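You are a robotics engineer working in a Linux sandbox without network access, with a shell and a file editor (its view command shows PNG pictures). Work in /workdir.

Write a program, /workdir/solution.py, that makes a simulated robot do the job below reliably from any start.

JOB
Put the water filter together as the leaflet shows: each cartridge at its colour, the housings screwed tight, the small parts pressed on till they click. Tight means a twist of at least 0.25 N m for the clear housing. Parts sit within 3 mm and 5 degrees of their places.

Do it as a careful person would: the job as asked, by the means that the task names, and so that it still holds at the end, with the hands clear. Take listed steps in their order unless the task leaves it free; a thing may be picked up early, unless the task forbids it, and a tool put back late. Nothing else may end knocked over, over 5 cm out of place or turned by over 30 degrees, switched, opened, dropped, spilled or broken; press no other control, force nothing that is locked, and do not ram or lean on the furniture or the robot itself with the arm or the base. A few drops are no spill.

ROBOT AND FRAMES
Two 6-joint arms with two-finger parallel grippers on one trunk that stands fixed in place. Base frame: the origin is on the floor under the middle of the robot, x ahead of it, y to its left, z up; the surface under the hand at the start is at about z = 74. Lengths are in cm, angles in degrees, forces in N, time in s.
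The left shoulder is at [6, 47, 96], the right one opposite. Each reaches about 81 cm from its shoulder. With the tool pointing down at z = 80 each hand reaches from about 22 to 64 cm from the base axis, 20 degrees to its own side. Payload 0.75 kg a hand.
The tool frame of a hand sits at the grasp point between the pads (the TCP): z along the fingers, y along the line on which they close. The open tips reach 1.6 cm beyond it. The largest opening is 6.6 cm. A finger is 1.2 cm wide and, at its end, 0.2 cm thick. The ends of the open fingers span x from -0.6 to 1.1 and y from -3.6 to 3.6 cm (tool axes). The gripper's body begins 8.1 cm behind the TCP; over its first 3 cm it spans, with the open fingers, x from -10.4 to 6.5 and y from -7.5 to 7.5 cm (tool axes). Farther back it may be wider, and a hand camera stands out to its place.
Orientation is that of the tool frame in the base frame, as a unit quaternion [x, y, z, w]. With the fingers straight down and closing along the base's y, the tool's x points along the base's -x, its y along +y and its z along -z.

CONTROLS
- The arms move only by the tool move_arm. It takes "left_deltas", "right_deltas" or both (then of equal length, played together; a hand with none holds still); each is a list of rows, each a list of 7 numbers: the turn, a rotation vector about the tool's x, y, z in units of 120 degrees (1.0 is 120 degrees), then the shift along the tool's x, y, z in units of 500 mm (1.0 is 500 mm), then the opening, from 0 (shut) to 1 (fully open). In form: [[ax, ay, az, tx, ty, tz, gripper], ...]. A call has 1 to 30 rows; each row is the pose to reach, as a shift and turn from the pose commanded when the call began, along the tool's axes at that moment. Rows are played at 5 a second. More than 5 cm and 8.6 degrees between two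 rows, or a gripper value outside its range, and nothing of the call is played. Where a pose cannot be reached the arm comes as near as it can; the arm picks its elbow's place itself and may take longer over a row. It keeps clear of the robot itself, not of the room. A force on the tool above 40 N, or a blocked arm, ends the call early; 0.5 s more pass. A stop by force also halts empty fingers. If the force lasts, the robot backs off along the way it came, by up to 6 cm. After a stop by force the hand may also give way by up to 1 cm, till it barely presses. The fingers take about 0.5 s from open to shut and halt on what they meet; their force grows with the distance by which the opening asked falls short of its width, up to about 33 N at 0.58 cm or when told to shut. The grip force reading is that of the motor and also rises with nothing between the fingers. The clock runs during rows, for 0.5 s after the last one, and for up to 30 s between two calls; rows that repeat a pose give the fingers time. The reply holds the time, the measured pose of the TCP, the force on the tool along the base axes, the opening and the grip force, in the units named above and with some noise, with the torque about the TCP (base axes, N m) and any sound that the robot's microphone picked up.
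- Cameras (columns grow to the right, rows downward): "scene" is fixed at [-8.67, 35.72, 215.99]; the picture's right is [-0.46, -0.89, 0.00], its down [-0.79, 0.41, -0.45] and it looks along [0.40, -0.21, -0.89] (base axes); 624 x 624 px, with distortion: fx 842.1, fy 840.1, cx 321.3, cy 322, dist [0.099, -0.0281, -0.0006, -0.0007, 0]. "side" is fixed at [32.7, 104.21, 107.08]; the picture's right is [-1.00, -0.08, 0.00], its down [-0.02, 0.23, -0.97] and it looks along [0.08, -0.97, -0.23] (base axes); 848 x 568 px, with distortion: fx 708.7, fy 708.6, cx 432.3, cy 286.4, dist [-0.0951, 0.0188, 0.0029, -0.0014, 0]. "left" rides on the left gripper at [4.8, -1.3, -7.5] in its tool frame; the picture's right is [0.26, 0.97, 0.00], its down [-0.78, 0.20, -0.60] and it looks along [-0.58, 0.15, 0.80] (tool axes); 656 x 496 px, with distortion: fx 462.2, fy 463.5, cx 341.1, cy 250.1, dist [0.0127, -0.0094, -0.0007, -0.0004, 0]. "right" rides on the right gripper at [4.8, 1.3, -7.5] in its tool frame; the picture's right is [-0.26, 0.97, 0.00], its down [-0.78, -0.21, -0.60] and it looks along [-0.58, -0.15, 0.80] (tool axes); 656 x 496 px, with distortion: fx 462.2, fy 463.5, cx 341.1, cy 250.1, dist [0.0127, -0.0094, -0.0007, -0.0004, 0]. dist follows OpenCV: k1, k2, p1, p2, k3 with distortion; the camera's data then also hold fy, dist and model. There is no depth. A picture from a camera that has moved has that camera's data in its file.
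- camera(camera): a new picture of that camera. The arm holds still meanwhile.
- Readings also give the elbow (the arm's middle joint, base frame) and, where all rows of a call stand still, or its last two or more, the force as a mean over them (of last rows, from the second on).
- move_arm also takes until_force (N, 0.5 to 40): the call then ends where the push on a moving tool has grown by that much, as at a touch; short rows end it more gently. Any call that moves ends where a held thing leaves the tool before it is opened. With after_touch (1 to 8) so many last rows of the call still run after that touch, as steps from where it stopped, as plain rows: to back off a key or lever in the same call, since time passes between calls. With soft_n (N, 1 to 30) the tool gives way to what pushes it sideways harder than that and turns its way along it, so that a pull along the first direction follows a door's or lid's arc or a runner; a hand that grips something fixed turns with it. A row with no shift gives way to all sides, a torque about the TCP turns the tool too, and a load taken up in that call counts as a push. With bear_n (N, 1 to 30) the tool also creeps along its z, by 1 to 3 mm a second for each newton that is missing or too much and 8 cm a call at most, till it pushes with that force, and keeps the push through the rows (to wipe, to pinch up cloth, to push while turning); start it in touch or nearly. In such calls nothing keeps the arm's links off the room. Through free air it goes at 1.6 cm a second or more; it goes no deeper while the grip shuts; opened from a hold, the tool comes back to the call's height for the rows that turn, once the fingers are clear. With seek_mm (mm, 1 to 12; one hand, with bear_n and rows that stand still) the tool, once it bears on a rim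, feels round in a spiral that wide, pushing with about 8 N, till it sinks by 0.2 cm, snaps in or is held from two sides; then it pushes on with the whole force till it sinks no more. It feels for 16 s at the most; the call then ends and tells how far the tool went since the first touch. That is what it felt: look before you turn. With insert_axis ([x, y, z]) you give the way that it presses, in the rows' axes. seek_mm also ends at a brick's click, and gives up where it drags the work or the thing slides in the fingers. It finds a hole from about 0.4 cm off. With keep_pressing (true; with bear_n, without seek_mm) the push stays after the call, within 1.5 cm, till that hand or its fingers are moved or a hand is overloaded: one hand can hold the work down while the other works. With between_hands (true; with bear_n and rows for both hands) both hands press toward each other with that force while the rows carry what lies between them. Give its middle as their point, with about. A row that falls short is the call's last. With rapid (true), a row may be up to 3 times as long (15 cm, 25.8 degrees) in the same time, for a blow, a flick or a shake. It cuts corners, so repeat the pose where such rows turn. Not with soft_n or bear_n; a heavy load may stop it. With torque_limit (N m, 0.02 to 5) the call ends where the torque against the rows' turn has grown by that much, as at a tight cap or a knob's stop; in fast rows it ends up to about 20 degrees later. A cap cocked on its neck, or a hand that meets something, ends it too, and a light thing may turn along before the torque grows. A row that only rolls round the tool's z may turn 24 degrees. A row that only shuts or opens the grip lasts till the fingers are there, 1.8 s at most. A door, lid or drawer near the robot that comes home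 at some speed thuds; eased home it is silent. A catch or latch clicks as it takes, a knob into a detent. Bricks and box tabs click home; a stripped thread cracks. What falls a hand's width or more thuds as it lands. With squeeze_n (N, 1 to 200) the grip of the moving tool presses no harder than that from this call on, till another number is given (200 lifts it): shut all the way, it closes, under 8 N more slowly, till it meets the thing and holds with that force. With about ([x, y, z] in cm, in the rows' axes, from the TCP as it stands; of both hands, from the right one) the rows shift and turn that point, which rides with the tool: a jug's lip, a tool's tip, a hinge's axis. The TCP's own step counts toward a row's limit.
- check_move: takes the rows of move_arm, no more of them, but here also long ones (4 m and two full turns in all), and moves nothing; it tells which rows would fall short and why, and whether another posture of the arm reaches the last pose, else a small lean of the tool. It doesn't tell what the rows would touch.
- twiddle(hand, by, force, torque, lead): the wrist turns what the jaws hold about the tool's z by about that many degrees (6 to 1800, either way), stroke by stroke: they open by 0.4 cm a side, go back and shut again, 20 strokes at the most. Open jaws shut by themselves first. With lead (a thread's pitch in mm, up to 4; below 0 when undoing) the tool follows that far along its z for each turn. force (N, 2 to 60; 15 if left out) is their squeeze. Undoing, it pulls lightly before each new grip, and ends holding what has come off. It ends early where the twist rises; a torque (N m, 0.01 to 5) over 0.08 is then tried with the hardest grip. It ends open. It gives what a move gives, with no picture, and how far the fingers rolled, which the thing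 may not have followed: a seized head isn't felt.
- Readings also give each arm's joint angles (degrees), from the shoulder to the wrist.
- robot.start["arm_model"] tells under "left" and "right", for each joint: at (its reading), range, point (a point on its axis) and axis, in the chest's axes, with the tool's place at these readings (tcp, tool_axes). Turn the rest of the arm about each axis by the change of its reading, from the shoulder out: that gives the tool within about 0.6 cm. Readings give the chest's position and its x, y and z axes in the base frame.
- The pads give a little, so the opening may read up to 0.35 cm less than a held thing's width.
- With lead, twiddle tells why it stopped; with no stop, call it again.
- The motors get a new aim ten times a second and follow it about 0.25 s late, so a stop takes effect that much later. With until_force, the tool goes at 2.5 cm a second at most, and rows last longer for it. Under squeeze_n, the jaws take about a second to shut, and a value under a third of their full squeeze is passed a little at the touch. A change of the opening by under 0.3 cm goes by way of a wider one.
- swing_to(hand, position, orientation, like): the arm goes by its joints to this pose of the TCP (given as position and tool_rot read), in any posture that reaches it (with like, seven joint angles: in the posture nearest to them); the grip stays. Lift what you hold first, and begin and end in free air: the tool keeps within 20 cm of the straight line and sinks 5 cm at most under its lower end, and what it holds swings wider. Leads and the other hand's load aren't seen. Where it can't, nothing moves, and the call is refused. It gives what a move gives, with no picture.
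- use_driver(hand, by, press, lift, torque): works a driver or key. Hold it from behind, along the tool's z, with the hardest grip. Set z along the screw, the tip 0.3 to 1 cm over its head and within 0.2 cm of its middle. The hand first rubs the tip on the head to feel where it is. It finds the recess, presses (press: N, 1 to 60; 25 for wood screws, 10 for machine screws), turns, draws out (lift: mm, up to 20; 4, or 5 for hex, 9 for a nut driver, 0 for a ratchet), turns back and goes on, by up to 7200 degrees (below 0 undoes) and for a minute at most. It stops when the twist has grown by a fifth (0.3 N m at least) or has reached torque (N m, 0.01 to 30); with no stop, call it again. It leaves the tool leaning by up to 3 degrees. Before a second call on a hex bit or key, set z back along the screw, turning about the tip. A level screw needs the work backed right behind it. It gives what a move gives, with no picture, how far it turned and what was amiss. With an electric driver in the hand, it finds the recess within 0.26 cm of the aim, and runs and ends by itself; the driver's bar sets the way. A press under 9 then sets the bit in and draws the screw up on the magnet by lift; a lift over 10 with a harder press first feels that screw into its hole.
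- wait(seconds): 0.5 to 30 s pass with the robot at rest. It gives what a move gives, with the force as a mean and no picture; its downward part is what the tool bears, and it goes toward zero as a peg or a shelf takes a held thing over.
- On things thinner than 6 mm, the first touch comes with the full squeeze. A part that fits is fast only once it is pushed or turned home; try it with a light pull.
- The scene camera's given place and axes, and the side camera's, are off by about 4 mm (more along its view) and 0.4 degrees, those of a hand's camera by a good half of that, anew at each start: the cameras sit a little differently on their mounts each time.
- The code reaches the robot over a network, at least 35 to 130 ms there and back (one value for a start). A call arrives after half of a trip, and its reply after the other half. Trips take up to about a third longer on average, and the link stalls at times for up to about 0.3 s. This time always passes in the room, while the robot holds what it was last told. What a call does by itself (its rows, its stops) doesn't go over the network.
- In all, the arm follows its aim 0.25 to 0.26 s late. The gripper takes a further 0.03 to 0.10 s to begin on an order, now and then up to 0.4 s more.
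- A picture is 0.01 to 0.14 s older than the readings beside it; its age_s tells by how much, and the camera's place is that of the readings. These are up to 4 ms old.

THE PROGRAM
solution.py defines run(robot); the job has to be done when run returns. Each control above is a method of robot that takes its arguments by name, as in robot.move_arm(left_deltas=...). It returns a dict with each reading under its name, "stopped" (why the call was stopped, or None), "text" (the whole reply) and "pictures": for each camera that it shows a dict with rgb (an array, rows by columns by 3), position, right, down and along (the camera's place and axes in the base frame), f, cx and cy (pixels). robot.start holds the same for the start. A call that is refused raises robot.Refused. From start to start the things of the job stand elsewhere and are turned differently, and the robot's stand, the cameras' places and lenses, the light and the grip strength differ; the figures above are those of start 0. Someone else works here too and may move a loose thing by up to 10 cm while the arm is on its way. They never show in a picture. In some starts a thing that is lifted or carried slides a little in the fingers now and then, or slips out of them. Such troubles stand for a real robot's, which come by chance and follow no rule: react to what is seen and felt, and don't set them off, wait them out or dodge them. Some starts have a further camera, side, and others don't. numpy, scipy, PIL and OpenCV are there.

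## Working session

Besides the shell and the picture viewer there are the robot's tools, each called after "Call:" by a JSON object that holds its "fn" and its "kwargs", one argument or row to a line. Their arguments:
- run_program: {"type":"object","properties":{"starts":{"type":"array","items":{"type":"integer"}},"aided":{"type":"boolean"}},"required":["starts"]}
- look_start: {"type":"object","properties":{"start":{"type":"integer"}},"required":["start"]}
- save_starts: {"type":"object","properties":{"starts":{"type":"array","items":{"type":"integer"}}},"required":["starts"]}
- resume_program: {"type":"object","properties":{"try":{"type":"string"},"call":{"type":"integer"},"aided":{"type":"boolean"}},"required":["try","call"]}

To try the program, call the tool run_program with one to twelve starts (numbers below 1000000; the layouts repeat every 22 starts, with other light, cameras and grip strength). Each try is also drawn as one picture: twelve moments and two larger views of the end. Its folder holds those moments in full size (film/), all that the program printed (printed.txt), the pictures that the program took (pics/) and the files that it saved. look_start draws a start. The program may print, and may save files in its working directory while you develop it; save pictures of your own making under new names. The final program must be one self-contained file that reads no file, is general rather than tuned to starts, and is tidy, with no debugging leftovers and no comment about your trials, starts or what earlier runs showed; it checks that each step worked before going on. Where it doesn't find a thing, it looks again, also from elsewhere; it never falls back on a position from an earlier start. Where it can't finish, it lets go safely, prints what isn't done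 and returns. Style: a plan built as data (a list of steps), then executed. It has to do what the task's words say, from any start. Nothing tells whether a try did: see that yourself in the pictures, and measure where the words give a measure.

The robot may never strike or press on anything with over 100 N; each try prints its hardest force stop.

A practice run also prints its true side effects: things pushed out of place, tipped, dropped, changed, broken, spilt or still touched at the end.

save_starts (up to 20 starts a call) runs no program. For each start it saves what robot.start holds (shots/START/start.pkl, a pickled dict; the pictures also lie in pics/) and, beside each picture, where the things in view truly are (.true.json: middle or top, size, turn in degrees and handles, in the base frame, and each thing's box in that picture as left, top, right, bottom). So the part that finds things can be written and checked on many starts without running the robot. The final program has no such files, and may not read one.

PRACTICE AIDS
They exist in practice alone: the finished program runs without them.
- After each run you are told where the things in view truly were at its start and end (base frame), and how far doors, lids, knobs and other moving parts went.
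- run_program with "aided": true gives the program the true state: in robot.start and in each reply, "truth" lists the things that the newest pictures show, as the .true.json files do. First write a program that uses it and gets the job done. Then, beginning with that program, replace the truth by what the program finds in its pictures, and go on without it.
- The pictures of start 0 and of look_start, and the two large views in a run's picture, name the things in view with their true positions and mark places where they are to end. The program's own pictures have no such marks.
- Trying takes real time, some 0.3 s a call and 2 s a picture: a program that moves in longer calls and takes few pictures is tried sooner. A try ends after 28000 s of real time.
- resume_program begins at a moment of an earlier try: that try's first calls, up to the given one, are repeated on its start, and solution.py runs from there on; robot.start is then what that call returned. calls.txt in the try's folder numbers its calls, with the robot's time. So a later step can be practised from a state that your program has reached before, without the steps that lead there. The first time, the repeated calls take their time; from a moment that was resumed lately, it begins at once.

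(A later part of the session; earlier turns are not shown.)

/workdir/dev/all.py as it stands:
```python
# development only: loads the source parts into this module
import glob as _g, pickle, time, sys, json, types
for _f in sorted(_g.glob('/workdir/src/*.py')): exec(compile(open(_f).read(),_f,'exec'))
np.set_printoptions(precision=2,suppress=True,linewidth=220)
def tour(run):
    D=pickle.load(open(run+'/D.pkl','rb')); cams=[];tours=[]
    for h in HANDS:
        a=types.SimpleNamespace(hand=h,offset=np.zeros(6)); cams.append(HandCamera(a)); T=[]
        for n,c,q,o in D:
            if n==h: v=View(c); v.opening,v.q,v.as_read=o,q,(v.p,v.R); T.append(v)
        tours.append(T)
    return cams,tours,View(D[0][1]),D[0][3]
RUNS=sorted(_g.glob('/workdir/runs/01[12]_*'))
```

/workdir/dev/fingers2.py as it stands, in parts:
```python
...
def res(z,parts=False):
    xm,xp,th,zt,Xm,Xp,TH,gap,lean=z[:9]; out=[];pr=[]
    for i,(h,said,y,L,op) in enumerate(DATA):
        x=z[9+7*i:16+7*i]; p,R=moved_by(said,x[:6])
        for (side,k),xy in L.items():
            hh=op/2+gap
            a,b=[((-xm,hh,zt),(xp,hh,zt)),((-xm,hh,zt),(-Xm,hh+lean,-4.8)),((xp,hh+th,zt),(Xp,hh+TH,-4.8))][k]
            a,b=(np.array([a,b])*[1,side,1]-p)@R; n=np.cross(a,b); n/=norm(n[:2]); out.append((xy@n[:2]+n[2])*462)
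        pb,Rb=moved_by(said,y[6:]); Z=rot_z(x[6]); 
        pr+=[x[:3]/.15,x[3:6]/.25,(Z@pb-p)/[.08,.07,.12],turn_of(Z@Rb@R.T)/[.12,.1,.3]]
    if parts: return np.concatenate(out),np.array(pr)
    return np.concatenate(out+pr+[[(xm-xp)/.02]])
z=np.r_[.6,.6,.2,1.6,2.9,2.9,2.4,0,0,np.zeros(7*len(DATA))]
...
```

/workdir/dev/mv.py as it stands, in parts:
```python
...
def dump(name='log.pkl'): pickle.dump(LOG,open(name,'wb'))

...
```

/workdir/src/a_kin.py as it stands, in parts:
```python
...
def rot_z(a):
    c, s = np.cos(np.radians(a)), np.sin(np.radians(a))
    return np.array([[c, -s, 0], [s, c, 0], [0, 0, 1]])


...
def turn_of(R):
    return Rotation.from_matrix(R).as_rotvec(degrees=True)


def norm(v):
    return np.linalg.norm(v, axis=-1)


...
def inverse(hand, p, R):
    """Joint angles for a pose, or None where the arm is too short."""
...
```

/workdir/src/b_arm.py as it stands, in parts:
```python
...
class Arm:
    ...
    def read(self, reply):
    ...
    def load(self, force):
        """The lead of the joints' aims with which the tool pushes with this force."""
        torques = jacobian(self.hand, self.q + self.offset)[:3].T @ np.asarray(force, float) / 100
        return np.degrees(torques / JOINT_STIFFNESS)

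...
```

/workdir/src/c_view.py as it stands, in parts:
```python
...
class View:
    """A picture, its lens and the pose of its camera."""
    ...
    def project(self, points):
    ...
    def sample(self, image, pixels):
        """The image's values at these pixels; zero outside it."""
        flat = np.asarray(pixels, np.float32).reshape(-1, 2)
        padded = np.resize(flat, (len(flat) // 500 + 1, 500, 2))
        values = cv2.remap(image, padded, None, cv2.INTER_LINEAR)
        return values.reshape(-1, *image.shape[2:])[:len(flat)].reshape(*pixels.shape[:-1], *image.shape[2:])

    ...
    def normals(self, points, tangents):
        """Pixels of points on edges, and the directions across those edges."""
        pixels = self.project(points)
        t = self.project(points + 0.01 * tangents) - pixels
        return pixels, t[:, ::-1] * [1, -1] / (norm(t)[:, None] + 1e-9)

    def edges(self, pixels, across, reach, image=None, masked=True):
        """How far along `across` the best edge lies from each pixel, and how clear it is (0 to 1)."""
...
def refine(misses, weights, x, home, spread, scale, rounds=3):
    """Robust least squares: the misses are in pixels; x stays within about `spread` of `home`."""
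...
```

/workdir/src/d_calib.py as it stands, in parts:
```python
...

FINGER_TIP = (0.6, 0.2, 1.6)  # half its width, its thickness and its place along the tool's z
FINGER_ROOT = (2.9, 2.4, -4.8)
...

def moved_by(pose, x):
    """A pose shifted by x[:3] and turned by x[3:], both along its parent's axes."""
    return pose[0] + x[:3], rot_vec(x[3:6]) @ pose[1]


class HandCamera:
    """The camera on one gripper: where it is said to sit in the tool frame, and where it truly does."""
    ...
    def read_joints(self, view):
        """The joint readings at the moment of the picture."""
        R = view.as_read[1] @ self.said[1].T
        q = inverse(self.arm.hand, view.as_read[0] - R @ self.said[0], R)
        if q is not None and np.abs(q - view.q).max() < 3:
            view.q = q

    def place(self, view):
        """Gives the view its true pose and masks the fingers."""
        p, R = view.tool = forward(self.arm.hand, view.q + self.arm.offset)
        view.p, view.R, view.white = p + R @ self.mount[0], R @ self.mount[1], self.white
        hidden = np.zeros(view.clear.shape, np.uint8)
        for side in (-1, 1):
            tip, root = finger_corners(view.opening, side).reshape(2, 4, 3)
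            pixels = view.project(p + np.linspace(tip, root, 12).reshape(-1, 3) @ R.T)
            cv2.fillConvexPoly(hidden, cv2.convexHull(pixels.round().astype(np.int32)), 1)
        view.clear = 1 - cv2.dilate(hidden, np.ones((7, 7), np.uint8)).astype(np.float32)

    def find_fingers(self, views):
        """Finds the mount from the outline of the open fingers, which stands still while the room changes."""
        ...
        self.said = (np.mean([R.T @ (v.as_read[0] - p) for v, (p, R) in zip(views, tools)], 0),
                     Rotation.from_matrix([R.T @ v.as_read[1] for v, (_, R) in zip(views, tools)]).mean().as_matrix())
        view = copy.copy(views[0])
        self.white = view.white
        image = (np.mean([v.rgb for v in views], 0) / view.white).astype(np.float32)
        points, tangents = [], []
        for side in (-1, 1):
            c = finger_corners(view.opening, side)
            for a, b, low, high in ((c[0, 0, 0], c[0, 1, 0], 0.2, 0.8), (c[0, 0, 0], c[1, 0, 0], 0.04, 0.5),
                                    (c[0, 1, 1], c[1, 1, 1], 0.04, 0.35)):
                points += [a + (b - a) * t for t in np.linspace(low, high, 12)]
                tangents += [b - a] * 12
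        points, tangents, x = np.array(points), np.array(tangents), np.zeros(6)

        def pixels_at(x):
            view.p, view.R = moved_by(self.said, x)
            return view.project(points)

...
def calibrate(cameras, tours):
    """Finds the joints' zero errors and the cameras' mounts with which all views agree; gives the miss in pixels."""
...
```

View /workdir/pics/s.png

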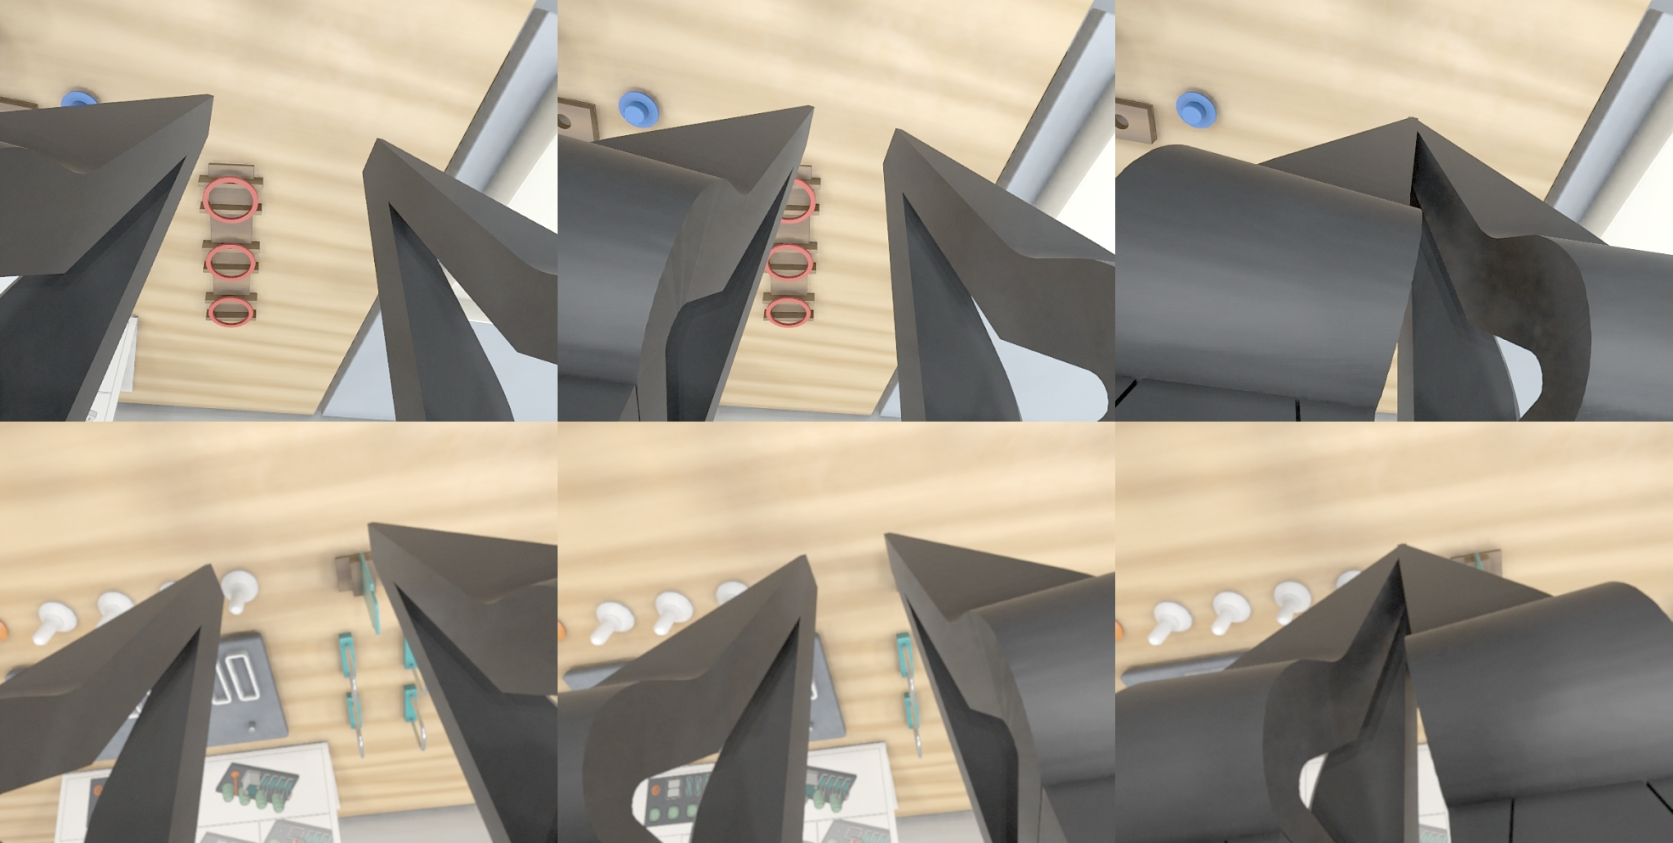

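```bash
cd /workdir; sed -i 's|\[\[(xm-xp)/.02\]\]|[[(xm-xp)/.02,gap/.002,(zt-1.6)/.005]]|' dev/fingers2.py; python3 dev/fingers2.py
```

```text
[0.261 0.684 0.372 1.599 2.516 2.05  2.904 0.001 0.617]
[0.033 0.041 0.084 0.005 0.059 0.056 0.153 0.003 0.024]
[[-0.239  0.104 -0.13   0.182 -0.033  0.008  0.071]
 [-0.262 -0.227  0.127  0.109 -0.138 -0.062 -0.076]
 [ 0.004 -0.172 -0.007  0.078 -0.101  0.418  0.323]
 [-0.342 -0.156  0.118 -0.012 -0.109  0.066 -0.006]
 [ 0.006  0.073 -0.134  0.117  0.028  0.148  0.091]
 [ 0.058  0.347  0.268  0.145 -0.022 -0.135 -0.029]
 [ 0.229  0.139 -0.026 -0.105 -0.076 -0.065 -0.04 ]
 [-0.057 -0.338 -0.2   -0.059  0.033  0.18   0.159]
 [-0.01  -0.011 -0.022 -0.134  0.15   0.066  0.016]
 [-0.187 -0.119  0.31  -0.056  0.009  0.037  0.042]
 [-0.293 -0.042  0.473 -0.034 -0.404  0.115  0.038]
 [-0.123  0.089  0.235 -0.121 -0.03  -0.1   -0.021]]
0.11579081761610237 [[1.08  1.205 1.317]
 [0.426 0.512 0.578]
 [1.547 0.815 1.077]
 [0.617 0.309 0.188]] [[-0.675 -0.175  0.563]
 [ 0.036 -0.231  0.226]
 [ 1.232  0.003 -0.852]
 [ 0.195  0.031 -0.023]]
```

```bash
cd /workdir; sed -i 's|(xm-xp)/.02,||' dev/fingers2.py; python3 dev/fingers2.py | sed -n '1,2p;15,30p'
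```

```text
[0.164 0.809 0.265 1.599 2.383 2.159 2.841 0.001 0.596]
[0.031 0.039 0.081 0.005 0.056 0.053 0.149 0.002 0.023]
0.11413482299806763 [[1.069 1.208 1.316]
 [0.432 0.518 0.494]
 [1.535 0.824 1.078]
 [0.612 0.277 0.162]] [[-0.079 -0.176  0.568]
 [ 0.038 -0.179  0.214]
 [ 0.101  0.006 -0.859]
 [ 0.191 -0.097 -0.01 ]]
```

```bash
cd /workdir; sed -i 's|(zt-1.6)|(zt-1.64)|; s|-4.8)|-2.0)|g' dev/fingers2.py; python3 dev/fingers2.py | sed -n '1,2p'
python3 - <<'E'
s=open('/workdir/src/d_calib.py').read()
a=s.index('FINGER_TIP'); b=s.index('def moved_by')
s=s[:a]+'''# Cuts through a finger in the tool frame: z, from x, to x, and its inner and outer face beyond half the opening.
FINGER = np.array([[1.64, -0.19, 0.79, 0.0, 0.27], [-2.0, -1.44, 1.56, 0.34, 1.73],
                   [-3.4, -2.0, 2.9, 0.45, 2.4], [-4.8, -2.4, 3.2, 0.45, 2.9], [-8.1, -2.4, 3.2, 0.45, 3.0]])


def finger_corners(opening, side):
    """Corners of one finger in the tool frame, indexed by cut, edge (-x, +x) and face (inner, outer)."""
    return np.array([[[(x, side * (opening / 2 + y), cut[0]) for y in cut[3:]] for x in cut[1:3]] for cut in FINGER])


'''+s[b:]
s=s.replace('''            tip, root = finger_corners(view.opening, side).reshape(2, 4, 3)
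            pixels = view.project(p + np.linspace(tip, root, 12).reshape(-1, 3) @ R.T)
            cv2.fillConvexPoly(hidden, cv2.convexHull(pixels.round().astype(np.int32)), 1)
''','''            for front, back in itertools.pairwise(finger_corners(view.opening, side)):
                pixels = view.project(p + np.linspace(front, back, 5).reshape(-1, 3) @ R.T)
                cv2.fillConvexPoly(hidden, cv2.convexHull(pixels.round().astype(np.int32)), 1)
''')
s=s.replace("c[1, 0, 0], 0.04, 0.5)","c[1, 0, 0], 0.06, 0.9)").replace("c[1, 1, 1], 0.04, 0.35)","c[1, 1, 1], 0.08, 0.7)")
open('/workdir/src/d_calib.py','w').write(s)
E
python3 - <<'E'
import sys; sys.path.insert(0,'/workdir/dev')
from all import *
for r in RUNS[:6]:
    cams,tours,_,_=tour(r)
    for c,t in zip(cams,tours):
        c.find_fingers(t); f,w,x,_,_=c.debug
        print(r[-8:],x,f.reshape(6,12)[:,[1,10]].ravel().round(1),w.sum().round())
ims=[]
for n,op in(('007_left',4.03),('009_left',2.01),('011_left',0)):
    j=json.load(open(f'runs/008_start3/pics/{n}.json')); j=j.get('camera',j) if 'f' not in j else j; j['rgb']=cv2.imread(f'runs/008_start3/pics/{n}.png'); v=View(j); v.opening=op; v.q=tours[0][0].q
    c=cams[0]; c.mount=c.said; c.place(v); im=np.clip((v.rgb/255.)**.5*270,0,255).astype(np.uint8); im[cv2.Canny((v.clear*255).astype(np.uint8),50,99)>0]=(0,0,255); ims.append(im)
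cv2.imwrite('pics/s.png',cv2.resize(np.hstack(ims),None,fx=.8,fy=.8))
E
```

```text
[0.165 0.809 0.264 1.638 1.425 1.577 1.728 0.001 0.338]
[0.031 0.039 0.081 0.006 0.041 0.042 0.099 0.002 0.013]
1_start0 [-0.16  0.08 -0.08  0.11 -0.07 -0.08] [-0.4  0.1  0.3 -0.1 -0.   0.3 -0.1  0.   0.1 -0.4 -0.  -0.1] 72.0
1_start0 [-0.19 -0.23  0.17  0.09 -0.08 -0.03] [ 0.1 -0.  -0.1  0.1 -0.  -0.   0.2 -0.2 -0.  -0.1  0.3 -0. ] 72.0
2_start1 [ 0.06 -0.2   0.04 -0.02 -0.07  0.27] [-0.1  0.   0.  -0.1 -0.   0.3  0.1  0.1  0.3 -0.4  0.3 -0.2] 72.0
2_start1 [-0.27 -0.15  0.16 -0.02 -0.08  0.1 ] [-0.  -0.  -0.   0.2 -0.  -0.   0.  -0.4 -0.1 -0.   0.2  0. ] 72.0
_start11 [ 0.08  0.05 -0.08  0.01 -0.01  0.03] [-0.2  0.1 -0.1 -0.  -0.1 -0.2 -0.3  0.1  0.2 -0.3  0.3 -0.2] 72.0
_start11 [ 0.12  0.33  0.3   0.04  0.03 -0.12] [-0.1 -0.  -0.3 -0.3  0.2  0.1  0.1 -0.3  0.3 -0.2  0.1 -0.1] 72.0
2_start2 [ 0.29  0.15  0.01 -0.05  0.01 -0.07] [-0.1  0.3  0.   0.2  0.  -0.2  0.1 -0.   0.2 -0.1 -0.  -0.2] 72.0
2_start2 [ 0.02 -0.33 -0.15 -0.02 -0.02  0.22] [ 0.  -0.3 -0.3 -0.1  0.   0.1  0.1 -0.2  0.1  0.1 -0.1  0. ] 72.0
2_start8 [ 0.08 -0.01  0.03 -0.11  0.05  0.02] [ 0.1 -0.  -0.2  0.1  0.1 -0.1  0.   0.3  0.1  0.2 -0.3 -0. ] 72.0
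2_start8 [-0.11 -0.12  0.35 -0.08  0.02  0.06] [ 0.1 -0.  -0.3  0.2 -0.   0.   0.1 -0.3 -0.1  0.1 -0.   0.2] 72.0
2_start9 [-0.25 -0.04  0.49 -0.01 -0.13  0.07] [-0.1  0.2 -0.1  0.4 -0.2  0.2  0.  -0.1  0.3 -0.2  0.1 -0.2] 72.0
2_start9 [-0.05  0.1   0.29 -0.07 -0.03 -0.  ] [-0.  -0.  -0.8  0.1  0.   0.2  0.  -0.1  0.   0.1 -0.3 -0.1] 72.0
```

View /workdir/pics/s.png

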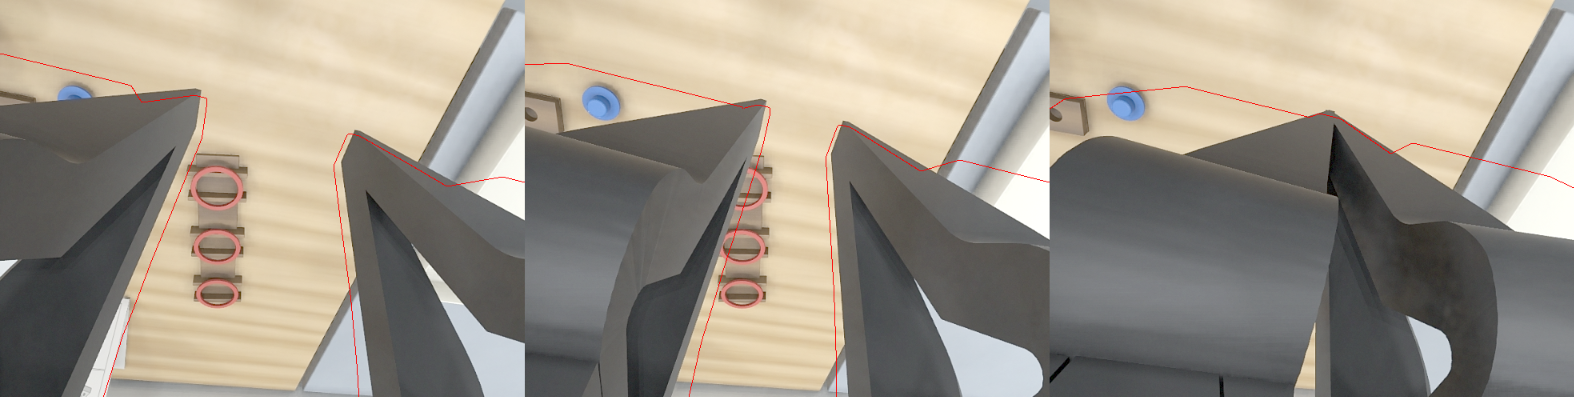

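```bash
cd /workdir; python3 - <<'E'
import sys; sys.path.insert(0,'/workdir/dev')
from all import *
import all as A
L=pickle.load(open('runs/008_start3/log.pkl','rb'))
n=0
for h in HANDS:
  P=[o for o in L if 'pic' in o and o['pic'][0]==h][:3]
  for o in P:
    v=View(o['pic'][1]); v.opening=o[h+'_opening']; v.as_read=(v.p,v.R); v.q=inverse(h,np.array(o[h+'_position']),Rotation.from_quat(o[h+'_tool_rot']).as_matrix())
    c=HandCamera(types.SimpleNamespace(hand=h,offset=np.zeros(6))); c.find_fingers([v]); f,w,x,_,_=c.debug
    print(h,v.opening,c.mount[0],x,f.reshape(6,12)[:,[1,10]].ravel().round(1))
E
```

```text
left 6.61 [ 4.4  -1.14 -7.18] [-0.4   0.07  0.37 -0.04 -0.    0.04] [-0.   0.2  0.   0.1 -0.1 -0.  -0.1 -0.2 -0.   0.1  0.   0.1]
left 4.03 [ 4.41 -1.16 -7.26] [-0.38  0.05  0.29  0.01  0.05  0.02] [ 0.   0.3  0.  -0.2  0.2 -0.3 -0.1 -0.  -0.2  0.3  0.1  0. ]
left 2.01 [ 4.42 -1.16 -7.3 ] [-0.36  0.04  0.25 -0.    0.06  0.03] [-0.1  0.3  0.  -0.9  0.3 -0.1 -0.1 -0.  -0.3  0.4 -0.3  0.1]
right 6.62 [ 4.71  1.12 -7.51] [-0.15 -0.13  0.12 -0.05 -0.12  0.13] [-0.  -0.  -0.1  0.4 -0.1  0.3 -0.  -0.3  0.1  0.1  0.3 -0.1]
right 4.0 [ 4.7   1.11 -7.49] [-0.16 -0.14  0.13 -0.07 -0.03  0.11] [-0.   0.2 -0.2 -0.3 -0.1  0.2  0.3  0.1 -0.3  0.4  0.  -0. ]
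right 2.01 [ 4.71  1.12 -7.57] [-0.14 -0.14  0.07 -0.09 -0.01  0.08] [-0.3 -0.2 -0.4 -0.5 -0.2  0.2  0.4 -0.  -0.5  0.5 -0.   0. ]
```

```bash
cd /workdir; sed -i 's/\[-3.4, -2.0, 2.9, 0.45, 2.4\], \[-4.8, -2.4, 3.2, 0.45, 2.9\], \[-8.1, -2.4, 3.2, 0.45, 3.0\]/[-3.6, -2.0, 2.1, 0.45, 2.4], [-4.8, -2.4, 2.8, 0.45, 2.9], [-8.1, -2.4, 2.8, 0.45, 3.0]/' src/d_calib.py
cat > dev/cal.py <<'E'
import sys; sys.path.insert(0,'/workdir/dev')
from all import *
for r in RUNS:
    cams,tours,sc,truth=tour(r); m=calibrate(cams,tours)
    print(r[-8:],round(m,3),cams[0].dbg2[0],cams[1].dbg2[0])
    pickle.dump([(c.arm.offset,c.said,c.mount,c.white) for c in cams],open(r+'/cal.pkl','wb'))
print(cams[0].dbg2[3])
E
python3 dev/cal.py
cat >> dev/all.py <<'E'
def caltour(run):
    cams,tours,sc,truth=tour(run)
    for c,T,k in zip(cams,tours,pickle.load(open(run+'/cal.pkl','rb'))):
        c.arm.offset,c.said,c.mount,c.white=k
        for v in T: c.read_joints(v); c.place(v)
    return cams,tours,sc,truth
def bright(v,g=.75): return np.clip((v.rgb/v.white)**g*235,0,255).astype(np.uint8)[...,::-1].copy()
E
python3 - <<'E'
import sys; sys.path.insert(0,'/workdir/dev')
from all import *
cams,tours,sc,truth=caltour(RUNS[4]); b=[t for t in truth if 'base' in t['name']][0]; print(b)
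v=tours[0][4] if len(tours[0])>8 else tours[0][3]; 
out=[]
for v in (tours[0][3],tours[1][4]):
    im=bright(v,1.3)[::-1,::-1]; out.append(cv2.resize(im[60:460,130:530],None,fx=2.1,fy=2.1,interpolation=cv2.INTER_CUBIC))
cv2.imwrite('pics/s.png',np.hstack(out))
E
```

```text
1_start0 0.316 [-0.78  0.14  0.23  1.56 -0.25 -2.32 -0.01  0.02 -0.01  0.1   0.09  0.05] [-0.12  0.29  0.17 -0.25  1.09 -0.59  0.02  0.01  0.01  0.06 -0.15  0.03]
2_start1 0.344 [-0.11 -0.   -0.2   0.97  1.97  0.09  0.02  0.01  0.01  0.04 -0.13  0.03] [-1.16 -0.12 -0.05  3.46  1.19  1.57 -0.   -0.   -0.   -0.02  0.02 -0.01]
_start11 0.298 [ 0.11  0.04 -0.16  1.14  2.12  4.14 -0.    0.02 -0.01  0.09  0.05  0.05] [ 0.42 -0.27  0.27  0.25 -0.62  1.83  0.02  0.04  0.03  0.22 -0.21  0.12]
2_start2 0.299 [-1.21  0.01  0.02  4.34  0.78 -0.24  0.02 -0.03  0.02 -0.14 -0.19 -0.08] [ 0.41 -0.26  0.28 -0.52 -0.05 -0.51  0.01 -0.    0.   -0.01 -0.05 -0.01]
2_start8 0.347 [ 0.64 -0.01  0.23 -2.76 -0.46 -2.91 -0.02  0.03 -0.01  0.12  0.13  0.07] [-0.87  0.13  0.41  1.59  0.58 -0.   -0.    0.03  0.    0.15  0.01  0.08]
2_start9 0.351 [ 1.51  0.23  0.05 -4.15  0.69  0.11  0.03 -0.04  0.03 -0.2  -0.3  -0.1 ] [-1.08  0.27  0.09  2.94  0.34 -0.51  0.02 -0.01  0.01 -0.06 -0.12 -0.04]
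[0.05 0.1  0.09 0.02 0.04 0.17 0.01 0.02 0.02 0.08 0.04 0.09 0.06 0.09 0.06 0.01 0.04 0.16 0.01 0.02 0.02 0.07 0.04 0.09]
{'name': 'filter base', 'centre': [59.7, 8.9, 76.7], 'size': [35.0, 14.0, 5.4], 'yaw': -87.0, 'tilt': 0, 'foot_top_z': [74.0, 79.4]}
```

View /workdir/pics/s.png

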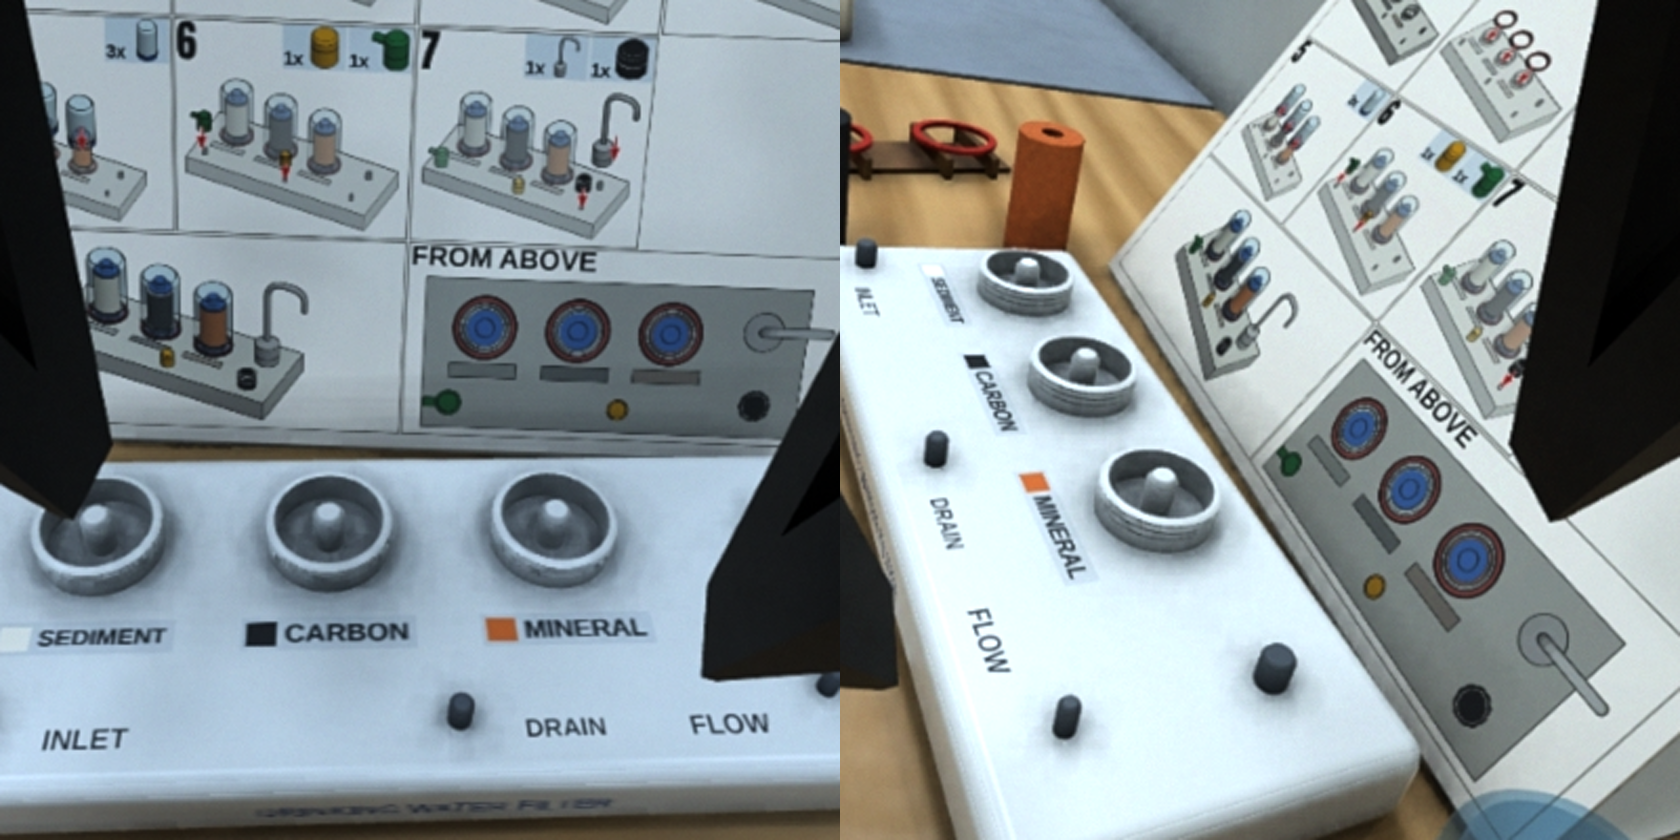

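```bash
cd /workdir; cat > src/e_shape.py <<'E'


# ---------------------------------------------------------------- shapes in pictures
# A shape is a list of tubes, a row each: one end (3), the other end (3), outer radius, inner radius.

def upright(low, high, outer, inner=0.0, at=(0.0, 0.0)):
    return [*at, low, *at, high, outer, inner]


def placed(tubes, pose):
    p, R = pose
    return np.c_[p + tubes[:, :3] @ R.T, p + tubes[:, 3:6] @ R.T, tubes[:, 6:]]


def unit(v):
    return v / (norm(v)[..., None] + 1e-12)


def circle(axis, count):
    """Unit vectors round an axis."""
    first = unit(np.cross(axis, [0.21, 0.97, 0.11]))
    a = np.linspace(0, 2 * np.pi, count, endpoint=False)[:, None]
    return np.cos(a) * first + np.sin(a) * np.cross(axis, first)


def hidden(points, eye, tubes, skin=0.02):
    """Which points lie behind or in a tube as seen from the eye."""
    axis, length = unit(tubes[:, 3:6] - tubes[:, :3]), norm(tubes[:, 3:6] - tubes[:, :3])
    start, way = points[:, None] - tubes[:, :3], (eye - points)[:, None]
    s_along, w_along = (start * axis).sum(-1), (way * axis).sum(-1) + 1e-9
    start, way = start - s_along[..., None] * axis, way - w_along[..., None] * axis
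    ends = np.array([skin - s_along, length - skin - s_along]) / w_along
    speed = (way ** 2).sum(-1) + 1e-9
    nearest = -(start * way).sum(-1) / speed
    gap = ((start + nearest[..., None] * way) ** 2).sum(-1)
    outer, inner = (np.sqrt(np.maximum(r ** 2 - gap, 0) / speed)
                    for r in (tubes[:, 6] - skin, (tubes[:, 7] + skin) * (tubes[:, 7] > 0)))
    enter = np.maximum(np.maximum(ends.min(0), nearest - outer), 0)
    leave = np.minimum(np.minimum(ends.max(0), nearest + outer), 1)
    return ((leave > enter) & ((enter < nearest - inner) | (leave > nearest + inner))).any(1)


def outline(view, tubes, others, spacing=7):
    """Points on the edges of tubes that the view can see, and the edges' directions there."""
    points, tangents = [], []
    for tube in tubes:
        a, b, outer, inner = tube[:3], tube[3:6], tube[6], tube[7]
        axis, to_eye = unit(b - a), view.p - (a + b) / 2
        per_cm = view.focal[0] / norm(to_eye) / spacing
        for radius in (outer, inner) if inner else (outer,):
            round_ = circle(axis, int(np.clip(6.3 * radius * per_cm, 10, 48)))
            points += [a + radius * round_, b + radius * round_]
            tangents += [np.cross(axis, round_)] * 2
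        flat = to_eye - axis * (to_eye @ axis)
        if norm(flat) > outer * 1.05:
            lean = outer / norm(flat)
            count = int(np.clip(norm(b - a) * per_cm, 1, 16))
            spine = a + (b - a) * (np.arange(count)[:, None] + 0.5) / count
            for side in (-1, 1):
                points.append(spine + outer * (lean * unit(flat) + side * np.sqrt(1 - lean ** 2)
                                               * np.cross(axis, unit(flat))))
                tangents.append(np.tile(axis, (count, 1)))
    points, tangents = np.vstack(points), np.vstack(tangents)
    seen = ((points - view.p) @ view.R[:, 2] > 2) & (view.sample(view.clear, view.project(points)) > 0.99)
    points, tangents = points[seen], tangents[seen]
    seen = ~hidden(points, view.p, np.vstack([tubes, others]))
    return points[seen], tangents[seen]


def fit_shape(tubes, pose, views, others, spread, reaches=(8, 5, 3, 2), frames=None):
    """Adjusts a shape's pose to the edges in the views; also tells how many edge points fit and how many were
    in view. With frames, the pose is in a frame that stood elsewhere in each view, such as a tool's."""
    x, spread = np.zeros(6), np.array(spread, float)
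    frames = frames or [(np.zeros(3), np.eye(3))] * len(views)

    def pose_in(frame, x):
        p, R = moved_by(pose, x)
        return frame[0] + frame[1] @ p, frame[1] @ R

    for reach in reaches:
        marks = []
        for view, frame in zip(views, frames):
            p, R = pose_in(frame, x)
            points, tangents = outline(view, placed(tubes, (p, R)), others)
            if len(points):
                pixels, across = view.normals(points, tangents)
                found, weights = view.edges(pixels, across, reach)
                marks.append((view, frame, (points - p) @ R, pixels + across * found[:, None], across, weights))
        if not marks:
            return pose, 0, 0

        def misses(x):
            return np.concatenate([((view.project(p + points @ R.T) - pixels) * across).sum(1)
                                   for view, frame, points, pixels, across, _ in marks
                                   for p, R in [pose_in(frame, x)]])

        weights = np.concatenate([mark[-1] for mark in marks])
        x, _ = refine(misses, weights * 0.3, x, np.zeros(6), spread, reach * 0.6)
    return moved_by(pose, x), (weights * (np.abs(misses(x)) < 1.2)).sum(), len(weights)
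E
cat > dev/geomfit.py <<'E'
import sys; sys.path.insert(0,'/workdir/dev')
from all import *
from scipy.optimize import least_squares
NONE=np.zeros((0,8))
def tag(points,tubes):
    a,b=tubes[:,:3],tubes[:,3:6]; ax=unit(b-a); L=norm(b-a); d=points[:,None]-a; t=(d*ax).sum(-1)/L; rad=d-(t*L)[...,None]*ax; r=norm(rad)
    e=np.stack([np.abs(r-tubes[:,6]),np.abs(r-tubes[:,7])],-1)+(np.maximum(t-1,0)+np.maximum(-t,0))[...,None]*L[:,None]
    k,s=np.unravel_index(e.reshape(len(points),-1).argmin(1),e.shape[1:]); i=np.arange(len(points))
    return k,s,t[i,k],unit(rad[i,k])
def geomfit(make,g,cases,spread,reaches=(6,4,3,2,2,2),gs=.3):
    """cases: [pose,views,others]"""
    g=np.array(g,float); n=len(g)
    for reach in reaches:
        T=np.array(make(g)); M=[]
        for ci,(pose,views,others) in enumerate(cases):
            for v in views:
                P,Tn=outline(v,placed(T,pose),others,5)
                if not len(P): continue
                px,ac=v.normals(P,Tn); f,w=v.edges(px,ac,reach); M.append((ci,v,tag((P-pose[0])@pose[1],T),px+ac*f[:,None],ac,w))
        def res(z):
            T=np.array(make(z[:n])); out=[]; PS=[moved_by(c[0],z[n+6*i:n+6*i+6]) for i,c in enumerate(cases)]
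            for ci,v,(k,s,t,rad),px,ac,w in M:
                P=T[k,:3]+(T[k,3:6]-T[k,:3])*t[:,None]+rad*T[k,6+s][:,None]; out.append(((v.project(PS[ci][0]+P@PS[ci][1].T)-px)*ac).sum(1))
            return np.concatenate(out)
        W=np.concatenate([m[-1] for m in M]); z0=np.r_[g,np.zeros(6*len(cases))]
        z,H=refine(res,W*.2,z0,z0,np.r_[np.broadcast_to(gs,n),np.tile(spread,len(cases))],reach*.6,2); g=z[:n]
        for i,c in enumerate(cases): c[0]=moved_by(c[0],z[n+6*i:n+6*i+6])
    r=res(z); K=np.concatenate([m[2][0]*6+m[2][1]*3+np.where(m[2][2]<.01,0,np.where(m[2][2]>.99,2,1)) for m in M])
    q={f'{k//6}{"oi"[k//3%2]}{"bst"[k%3]}':(int((K==k).sum()),round(float((W*(abs(r)<1))[K==k].mean()),2)) for k in np.unique(K)}
    return g,q
def draw(v,T,others=NONE,S=2,size=200,centre=None):
    P,_=outline(v,T,others,4); c=v.project(T[:,:6].reshape(-1,3).mean(0) if centre is None else centre); o=(c-size/2).round()
    im=cv2.warpAffine(bright(v),np.array([[S,0,-o[0]*S],[0,S,-o[1]*S]],float),(int(size*S),)*2,flags=cv2.INTER_CUBIC)
    for p in (v.project(P)-o)*S: cv2.circle(im,tuple((p*8).round().astype(int)),7,(255,0,255),-1,cv2.LINE_AA,3)
    return im[::-1,::-1] if hasattr(v,'q') else im
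def sheet(ims,cols,name='/workdir/pics/s.png'):
    ims=list(ims)
    while len(ims)%cols: ims.append(ims[0]*0)
    cv2.imwrite(name,np.vstack([np.hstack(ims[i:i+cols]) for i in range(0,len(ims),cols)]))
E
cat > dev/basefit.py <<'E'
from geomfit import *
def make(g):
    u0,du,v0,ro,ri,h,rp,hp=g[:8]; T=[]
    for k in range(3): T+=[upright(0,h,ro,ri,(u0+k*du,v0)),upright(0,hp,rp,0,(u0+k*du,v0))]
    for u,v,r,h in g[8:].reshape(4,4): T+=[upright(0,h,r,0,(u,v))]
    return T
g=[-11.7,8.55,2.3,2.3,1.95,1.3,.5,1.7, -14.6,-5,.45,1.3, 1.3,-5,.35,1.3, 14,-4.2,.3,1.3, 14,3,.55,1.3]
cases=[];TR=[]
for r in RUNS:
    cams,tours,sc,truth=caltour(r); b=[t for t in truth if 'base' in t['name']][0]; TR.append(b)
    for T in tours:
        pose=(np.r_[b['centre'][:2],77.5],rot_z(b['yaw'])); pose,a,n=fit_shape(np.array(make(np.array(g))),pose,T,NONE,[.5,.5,.5,.3,.3,1],(10,8,6,5,4)); cases.append([pose,T,NONE])
g,q=geomfit(make,g,cases,[.3,.3,.3,.3,.3,.5],(6,5,4,3,2,2,2)); np.set_printoptions(precision=3); print(g[:8]);print(g[8:].reshape(4,4)); print(q)
for i,c in enumerate(cases):
    b=TR[i//2]; print(rot_z(-b['yaw'])@(c[0][0]-[*b['centre'][:2],77.5]),turn_of(c[0][1]@rot_z(-b['yaw'])))
c=cases[8]; c2=cases[9]; sheet([draw(v,placed(np.array(make(g)),p),size=400) for v,p in((c[1][3],c[0]),(c2[1][4],c2[0]))],2)
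E
cd dev; time python3 basefit.py
```

```text
[-11.588   8.496   2.251   2.016   2.021   1.609   0.469   1.968]
[[-14.585  -4.821   0.449   1.195]
 [  1.216  -5.004   0.378   1.141]
 [ 13.911  -4.186   0.317   1.096]
 [ 13.899   2.82    0.54    1.314]]
{'0ob': (2116, 0.41), '0os': (491, 0.43), '0ot': (2288, 0.93), '0ib': (2123, 0.42), '0it': (2295, 0.93), '1ob': (578, 0.42), '1os': (649, 0.36), '1ot': (1006, 0.9), '2ob': (2367, 0.42), '2os': (548, 0.47), '2ot': (2541, 0.96), '2ib': (2369, 0.43), '2it': (2543, 0.96), '3ob': (621, 0.46), '3os': (698, 0.42), '3ot': (1050, 0.93), '4ob': (2361, 0.42), '4os': (539, 0.49), '4ot': (2533, 0.96), '4ib': (2365, 0.42), '4it': (2537, 0.96), '5ob': (618, 0.44), '5os': (698, 0.43), '5ot': (1050, 0.94), '6ob': (520, 0.9), '6os': (311, 0.84), '6ot': (877, 0.68), '7ob': (607, 0.9), '7os': (371, 0.96), '7ot': (1015, 0.65), '8ob': (583, 0.84), '8os': (297, 0.94), '8ot': (920, 0.64), '9ob': (574, 0.44), '9os': (377, 0.87), '9ot': (977, 0.73)}
[-0.291 -0.106 -0.306] [-0.068  1.27  -0.882]
[-0.297 -0.113 -0.271] [ 0.055  1.59  -0.738]
[-0.7   -0.14   0.016] [ 0.05   0.844 -0.143]
[-0.793 -0.08  -0.01 ] [ 0.013  0.946 -0.317]
[-0.926 -0.151  0.06 ] [0.071 0.967 0.373]
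[-0.962 -0.172  0.092] [0.262 1.643 0.413]
[-0.051  0.48   0.168] [-0.239 -1.265  0.077]
[-0.166  0.404  0.023] [ 0.104 -1.125  0.51 ]
[ 0.003  0.062 -0.364] [-0.178  0.962  0.161]
[-0.109  0.161 -0.402] [-0.274  1.548 -0.141]
[-0.273  0.134 -0.558] [0.037 1.622 0.701]
[-0.424  0.063 -0.551] [-0.257  1.674  0.239]
real	0m17.483s
user	0m18.445s
sys	0m0.724s
```

View /workdir/pics/s.png

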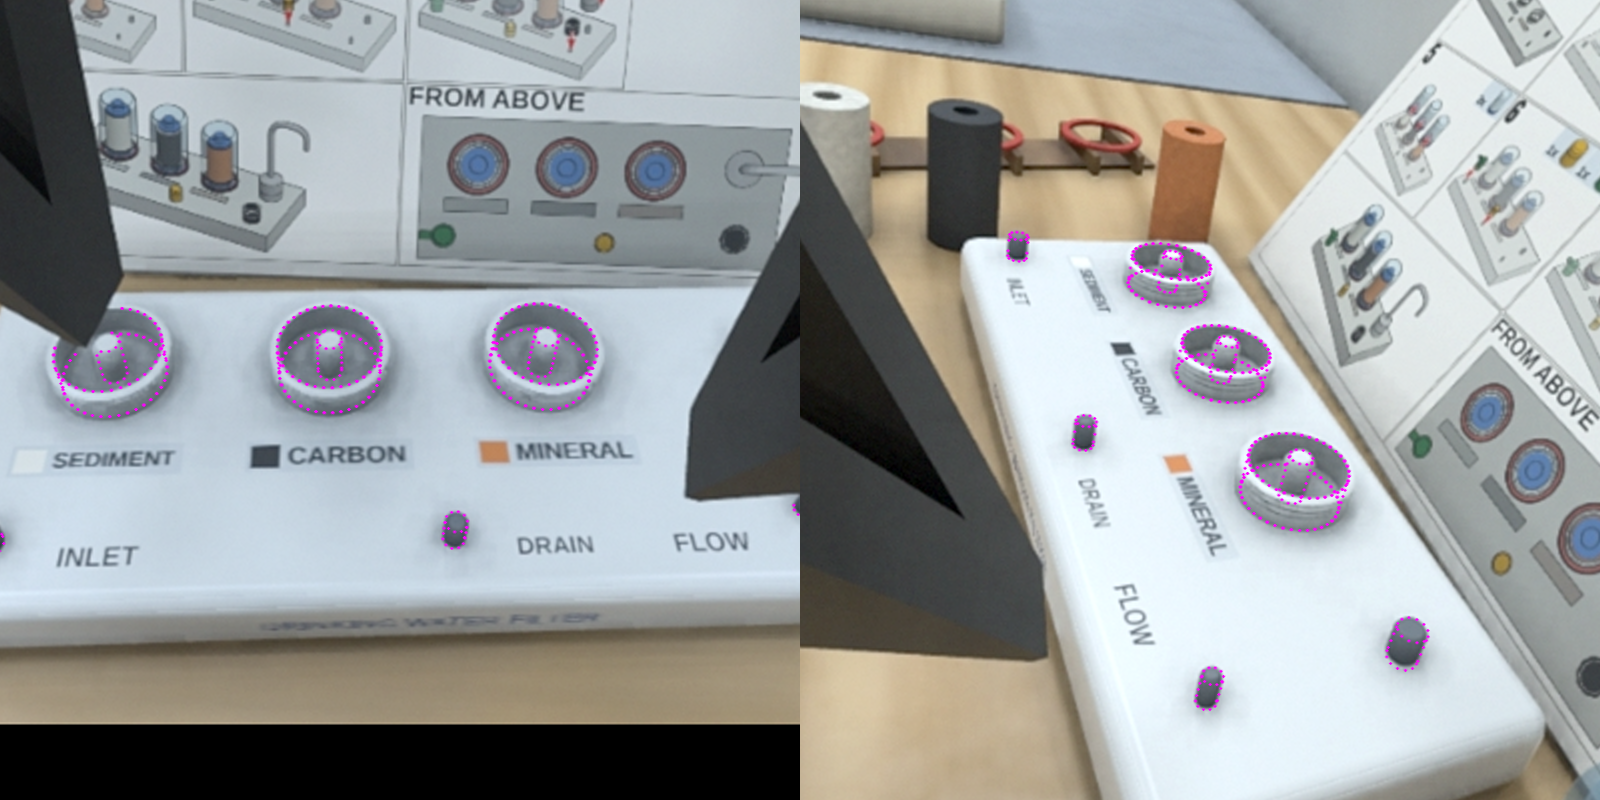

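```bash
cd /workdir/dev; python3 - <<'E'
s=open('basefit.py').read()
s=s.replace("g=[-11.7,8.55,2.3,2.3,1.95,1.3,.5,1.7, -14.6,-5,.45,1.3, 1.3,-5,.35,1.3, 14,-4.2,.3,1.3, 14,3,.55,1.3]","g=[-11.6,8.5,2.25,2.35,2.0,1.45,.48,1.8, -14.6,-4.82,.45,1.2, 1.2,-5,.38,1.2, 13.9,-4.2,.32,1.2, 13.9,2.82,.55,1.3]")
s=s.replace("[.5,.5,.5,.3,.3,1],(10,8,6,5,4)","[.5,.5,.5,.01,.01,1],(14,10,8,6,4,3,2)").replace("[.3,.3,.3,.3,.3,.5],(6,5,4,3,2,2,2)","[.3,.3,.3,.002,.002,.5],(2.5,2.5,2,2,2,2,2)")
s+='''
for i,r in enumerate(RUNS):
    cams,tours,sc,truth=caltour(r)
    for t in truth:
        if 'cartridge' in t['name'] and 'sedi' not in t['name']:
            T=np.array([upright(0,7.8,1.8,.55)]); p0=np.r_[t['centre'][:2],74.]
            p,a,n=fit_shape(T,(p0,np.eye(3)),tours[0]+tours[1],NONE,[.5,.5,.5,.01,.01,.01],(14,10,8,6,4,3,2)); print(r[-7:],p[0]-p0,round(a),n)
'''
open('basefit.py','w').write(s)
E
python3 basefit.py
```

```text
[-11.593   8.494   2.269   2.355   2.      1.364   0.477   1.759]
[[-14.596  -4.835   0.46    1.139]
 [  1.198  -5.023   0.391   1.075]
 [ 13.892  -4.21    0.334   0.993]
 [ 13.89    2.782   0.567   1.078]]
{'0ob': (1358, 0.88), '0os': (406, 0.57), '0ot': (2680, 0.58), '0ib': (670, 0.7), '0it': (2267, 0.9), '1ob': (221, 0.45), '1os': (517, 0.41), '1ot': (1006, 0.9), '2ob': (1547, 0.9), '2os': (468, 0.57), '2ot': (2977, 0.61), '2ib': (732, 0.73), '2it': (2521, 0.95), '3ob': (273, 0.5), '3os': (564, 0.41), '3ot': (1050, 0.93), '4ob': (1543, 0.88), '4os': (462, 0.57), '4ot': (2964, 0.58), '4ib': (737, 0.73), '4it': (2510, 0.95), '5ob': (281, 0.44), '5os': (564, 0.44), '5ot': (1050, 0.93), '6ob': (521, 0.92), '6os': (297, 0.91), '6ot': (878, 0.66), '7ob': (605, 0.95), '7os': (317, 0.98), '7ot': (1015, 0.65), '8ob': (579, 0.89), '8os': (280, 0.95), '8ot': (923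, 0.63), '9ob': (571, 0.93), '9os': (301, 0.93), '9ot': (980, 0.71)}
[-0.291 -0.091 -0.13 ] [ 0.002  0.    -0.833]
[-0.264 -0.092 -0.104] [ 0.004  0.001 -0.788]
[-0.696 -0.126  0.195] [ 0.002 -0.001 -0.145]
[-0.771 -0.075  0.173] [ 0.002 -0.001 -0.301]
[-0.92  -0.136  0.235] [ 0.001 -0.001  0.403]
[-0.943 -0.139  0.217] [0.001 0.    0.424]
[-0.031  0.507  0.337] [-0.005 -0.001  0.204]
[-0.169  0.447  0.187] [ 0.    -0.001  0.534]
[ 0.005  0.068 -0.19 ] [ 0.   -0.    0.25]
[-0.101  0.197 -0.251] [-0.002  0.    -0.027]
[-0.266  0.174 -0.404] [0.002 0.001 0.705]
[-0.411  0.103 -0.412] [-0.003  0.     0.362]
_start0 [-0.047 -0.203 -0.115] 194 354
_start0 [-0.176 -0.015 -0.218] 310 506
_start1 [-0.402  0.399  0.089] 320 509
_start1 [-0.302  0.297  0.096] 555 926
start11 [-0.46   0.445  0.148] 266 493
start11 [-0.552  0.57   0.159] 298 576
_start2 [-0.292  0.19   0.041] 294 485
_start2 [-0.357  0.321  0.09 ] 346 585
_start8 [ 0.132 -0.475 -0.328] 288 466
_start8 [ 0.184 -0.476 -0.411] 316 464
_start9 [-0.143 -0.277 -0.465] 243 517
_start9 [-0.211 -0.155 -0.481] 361 653
```

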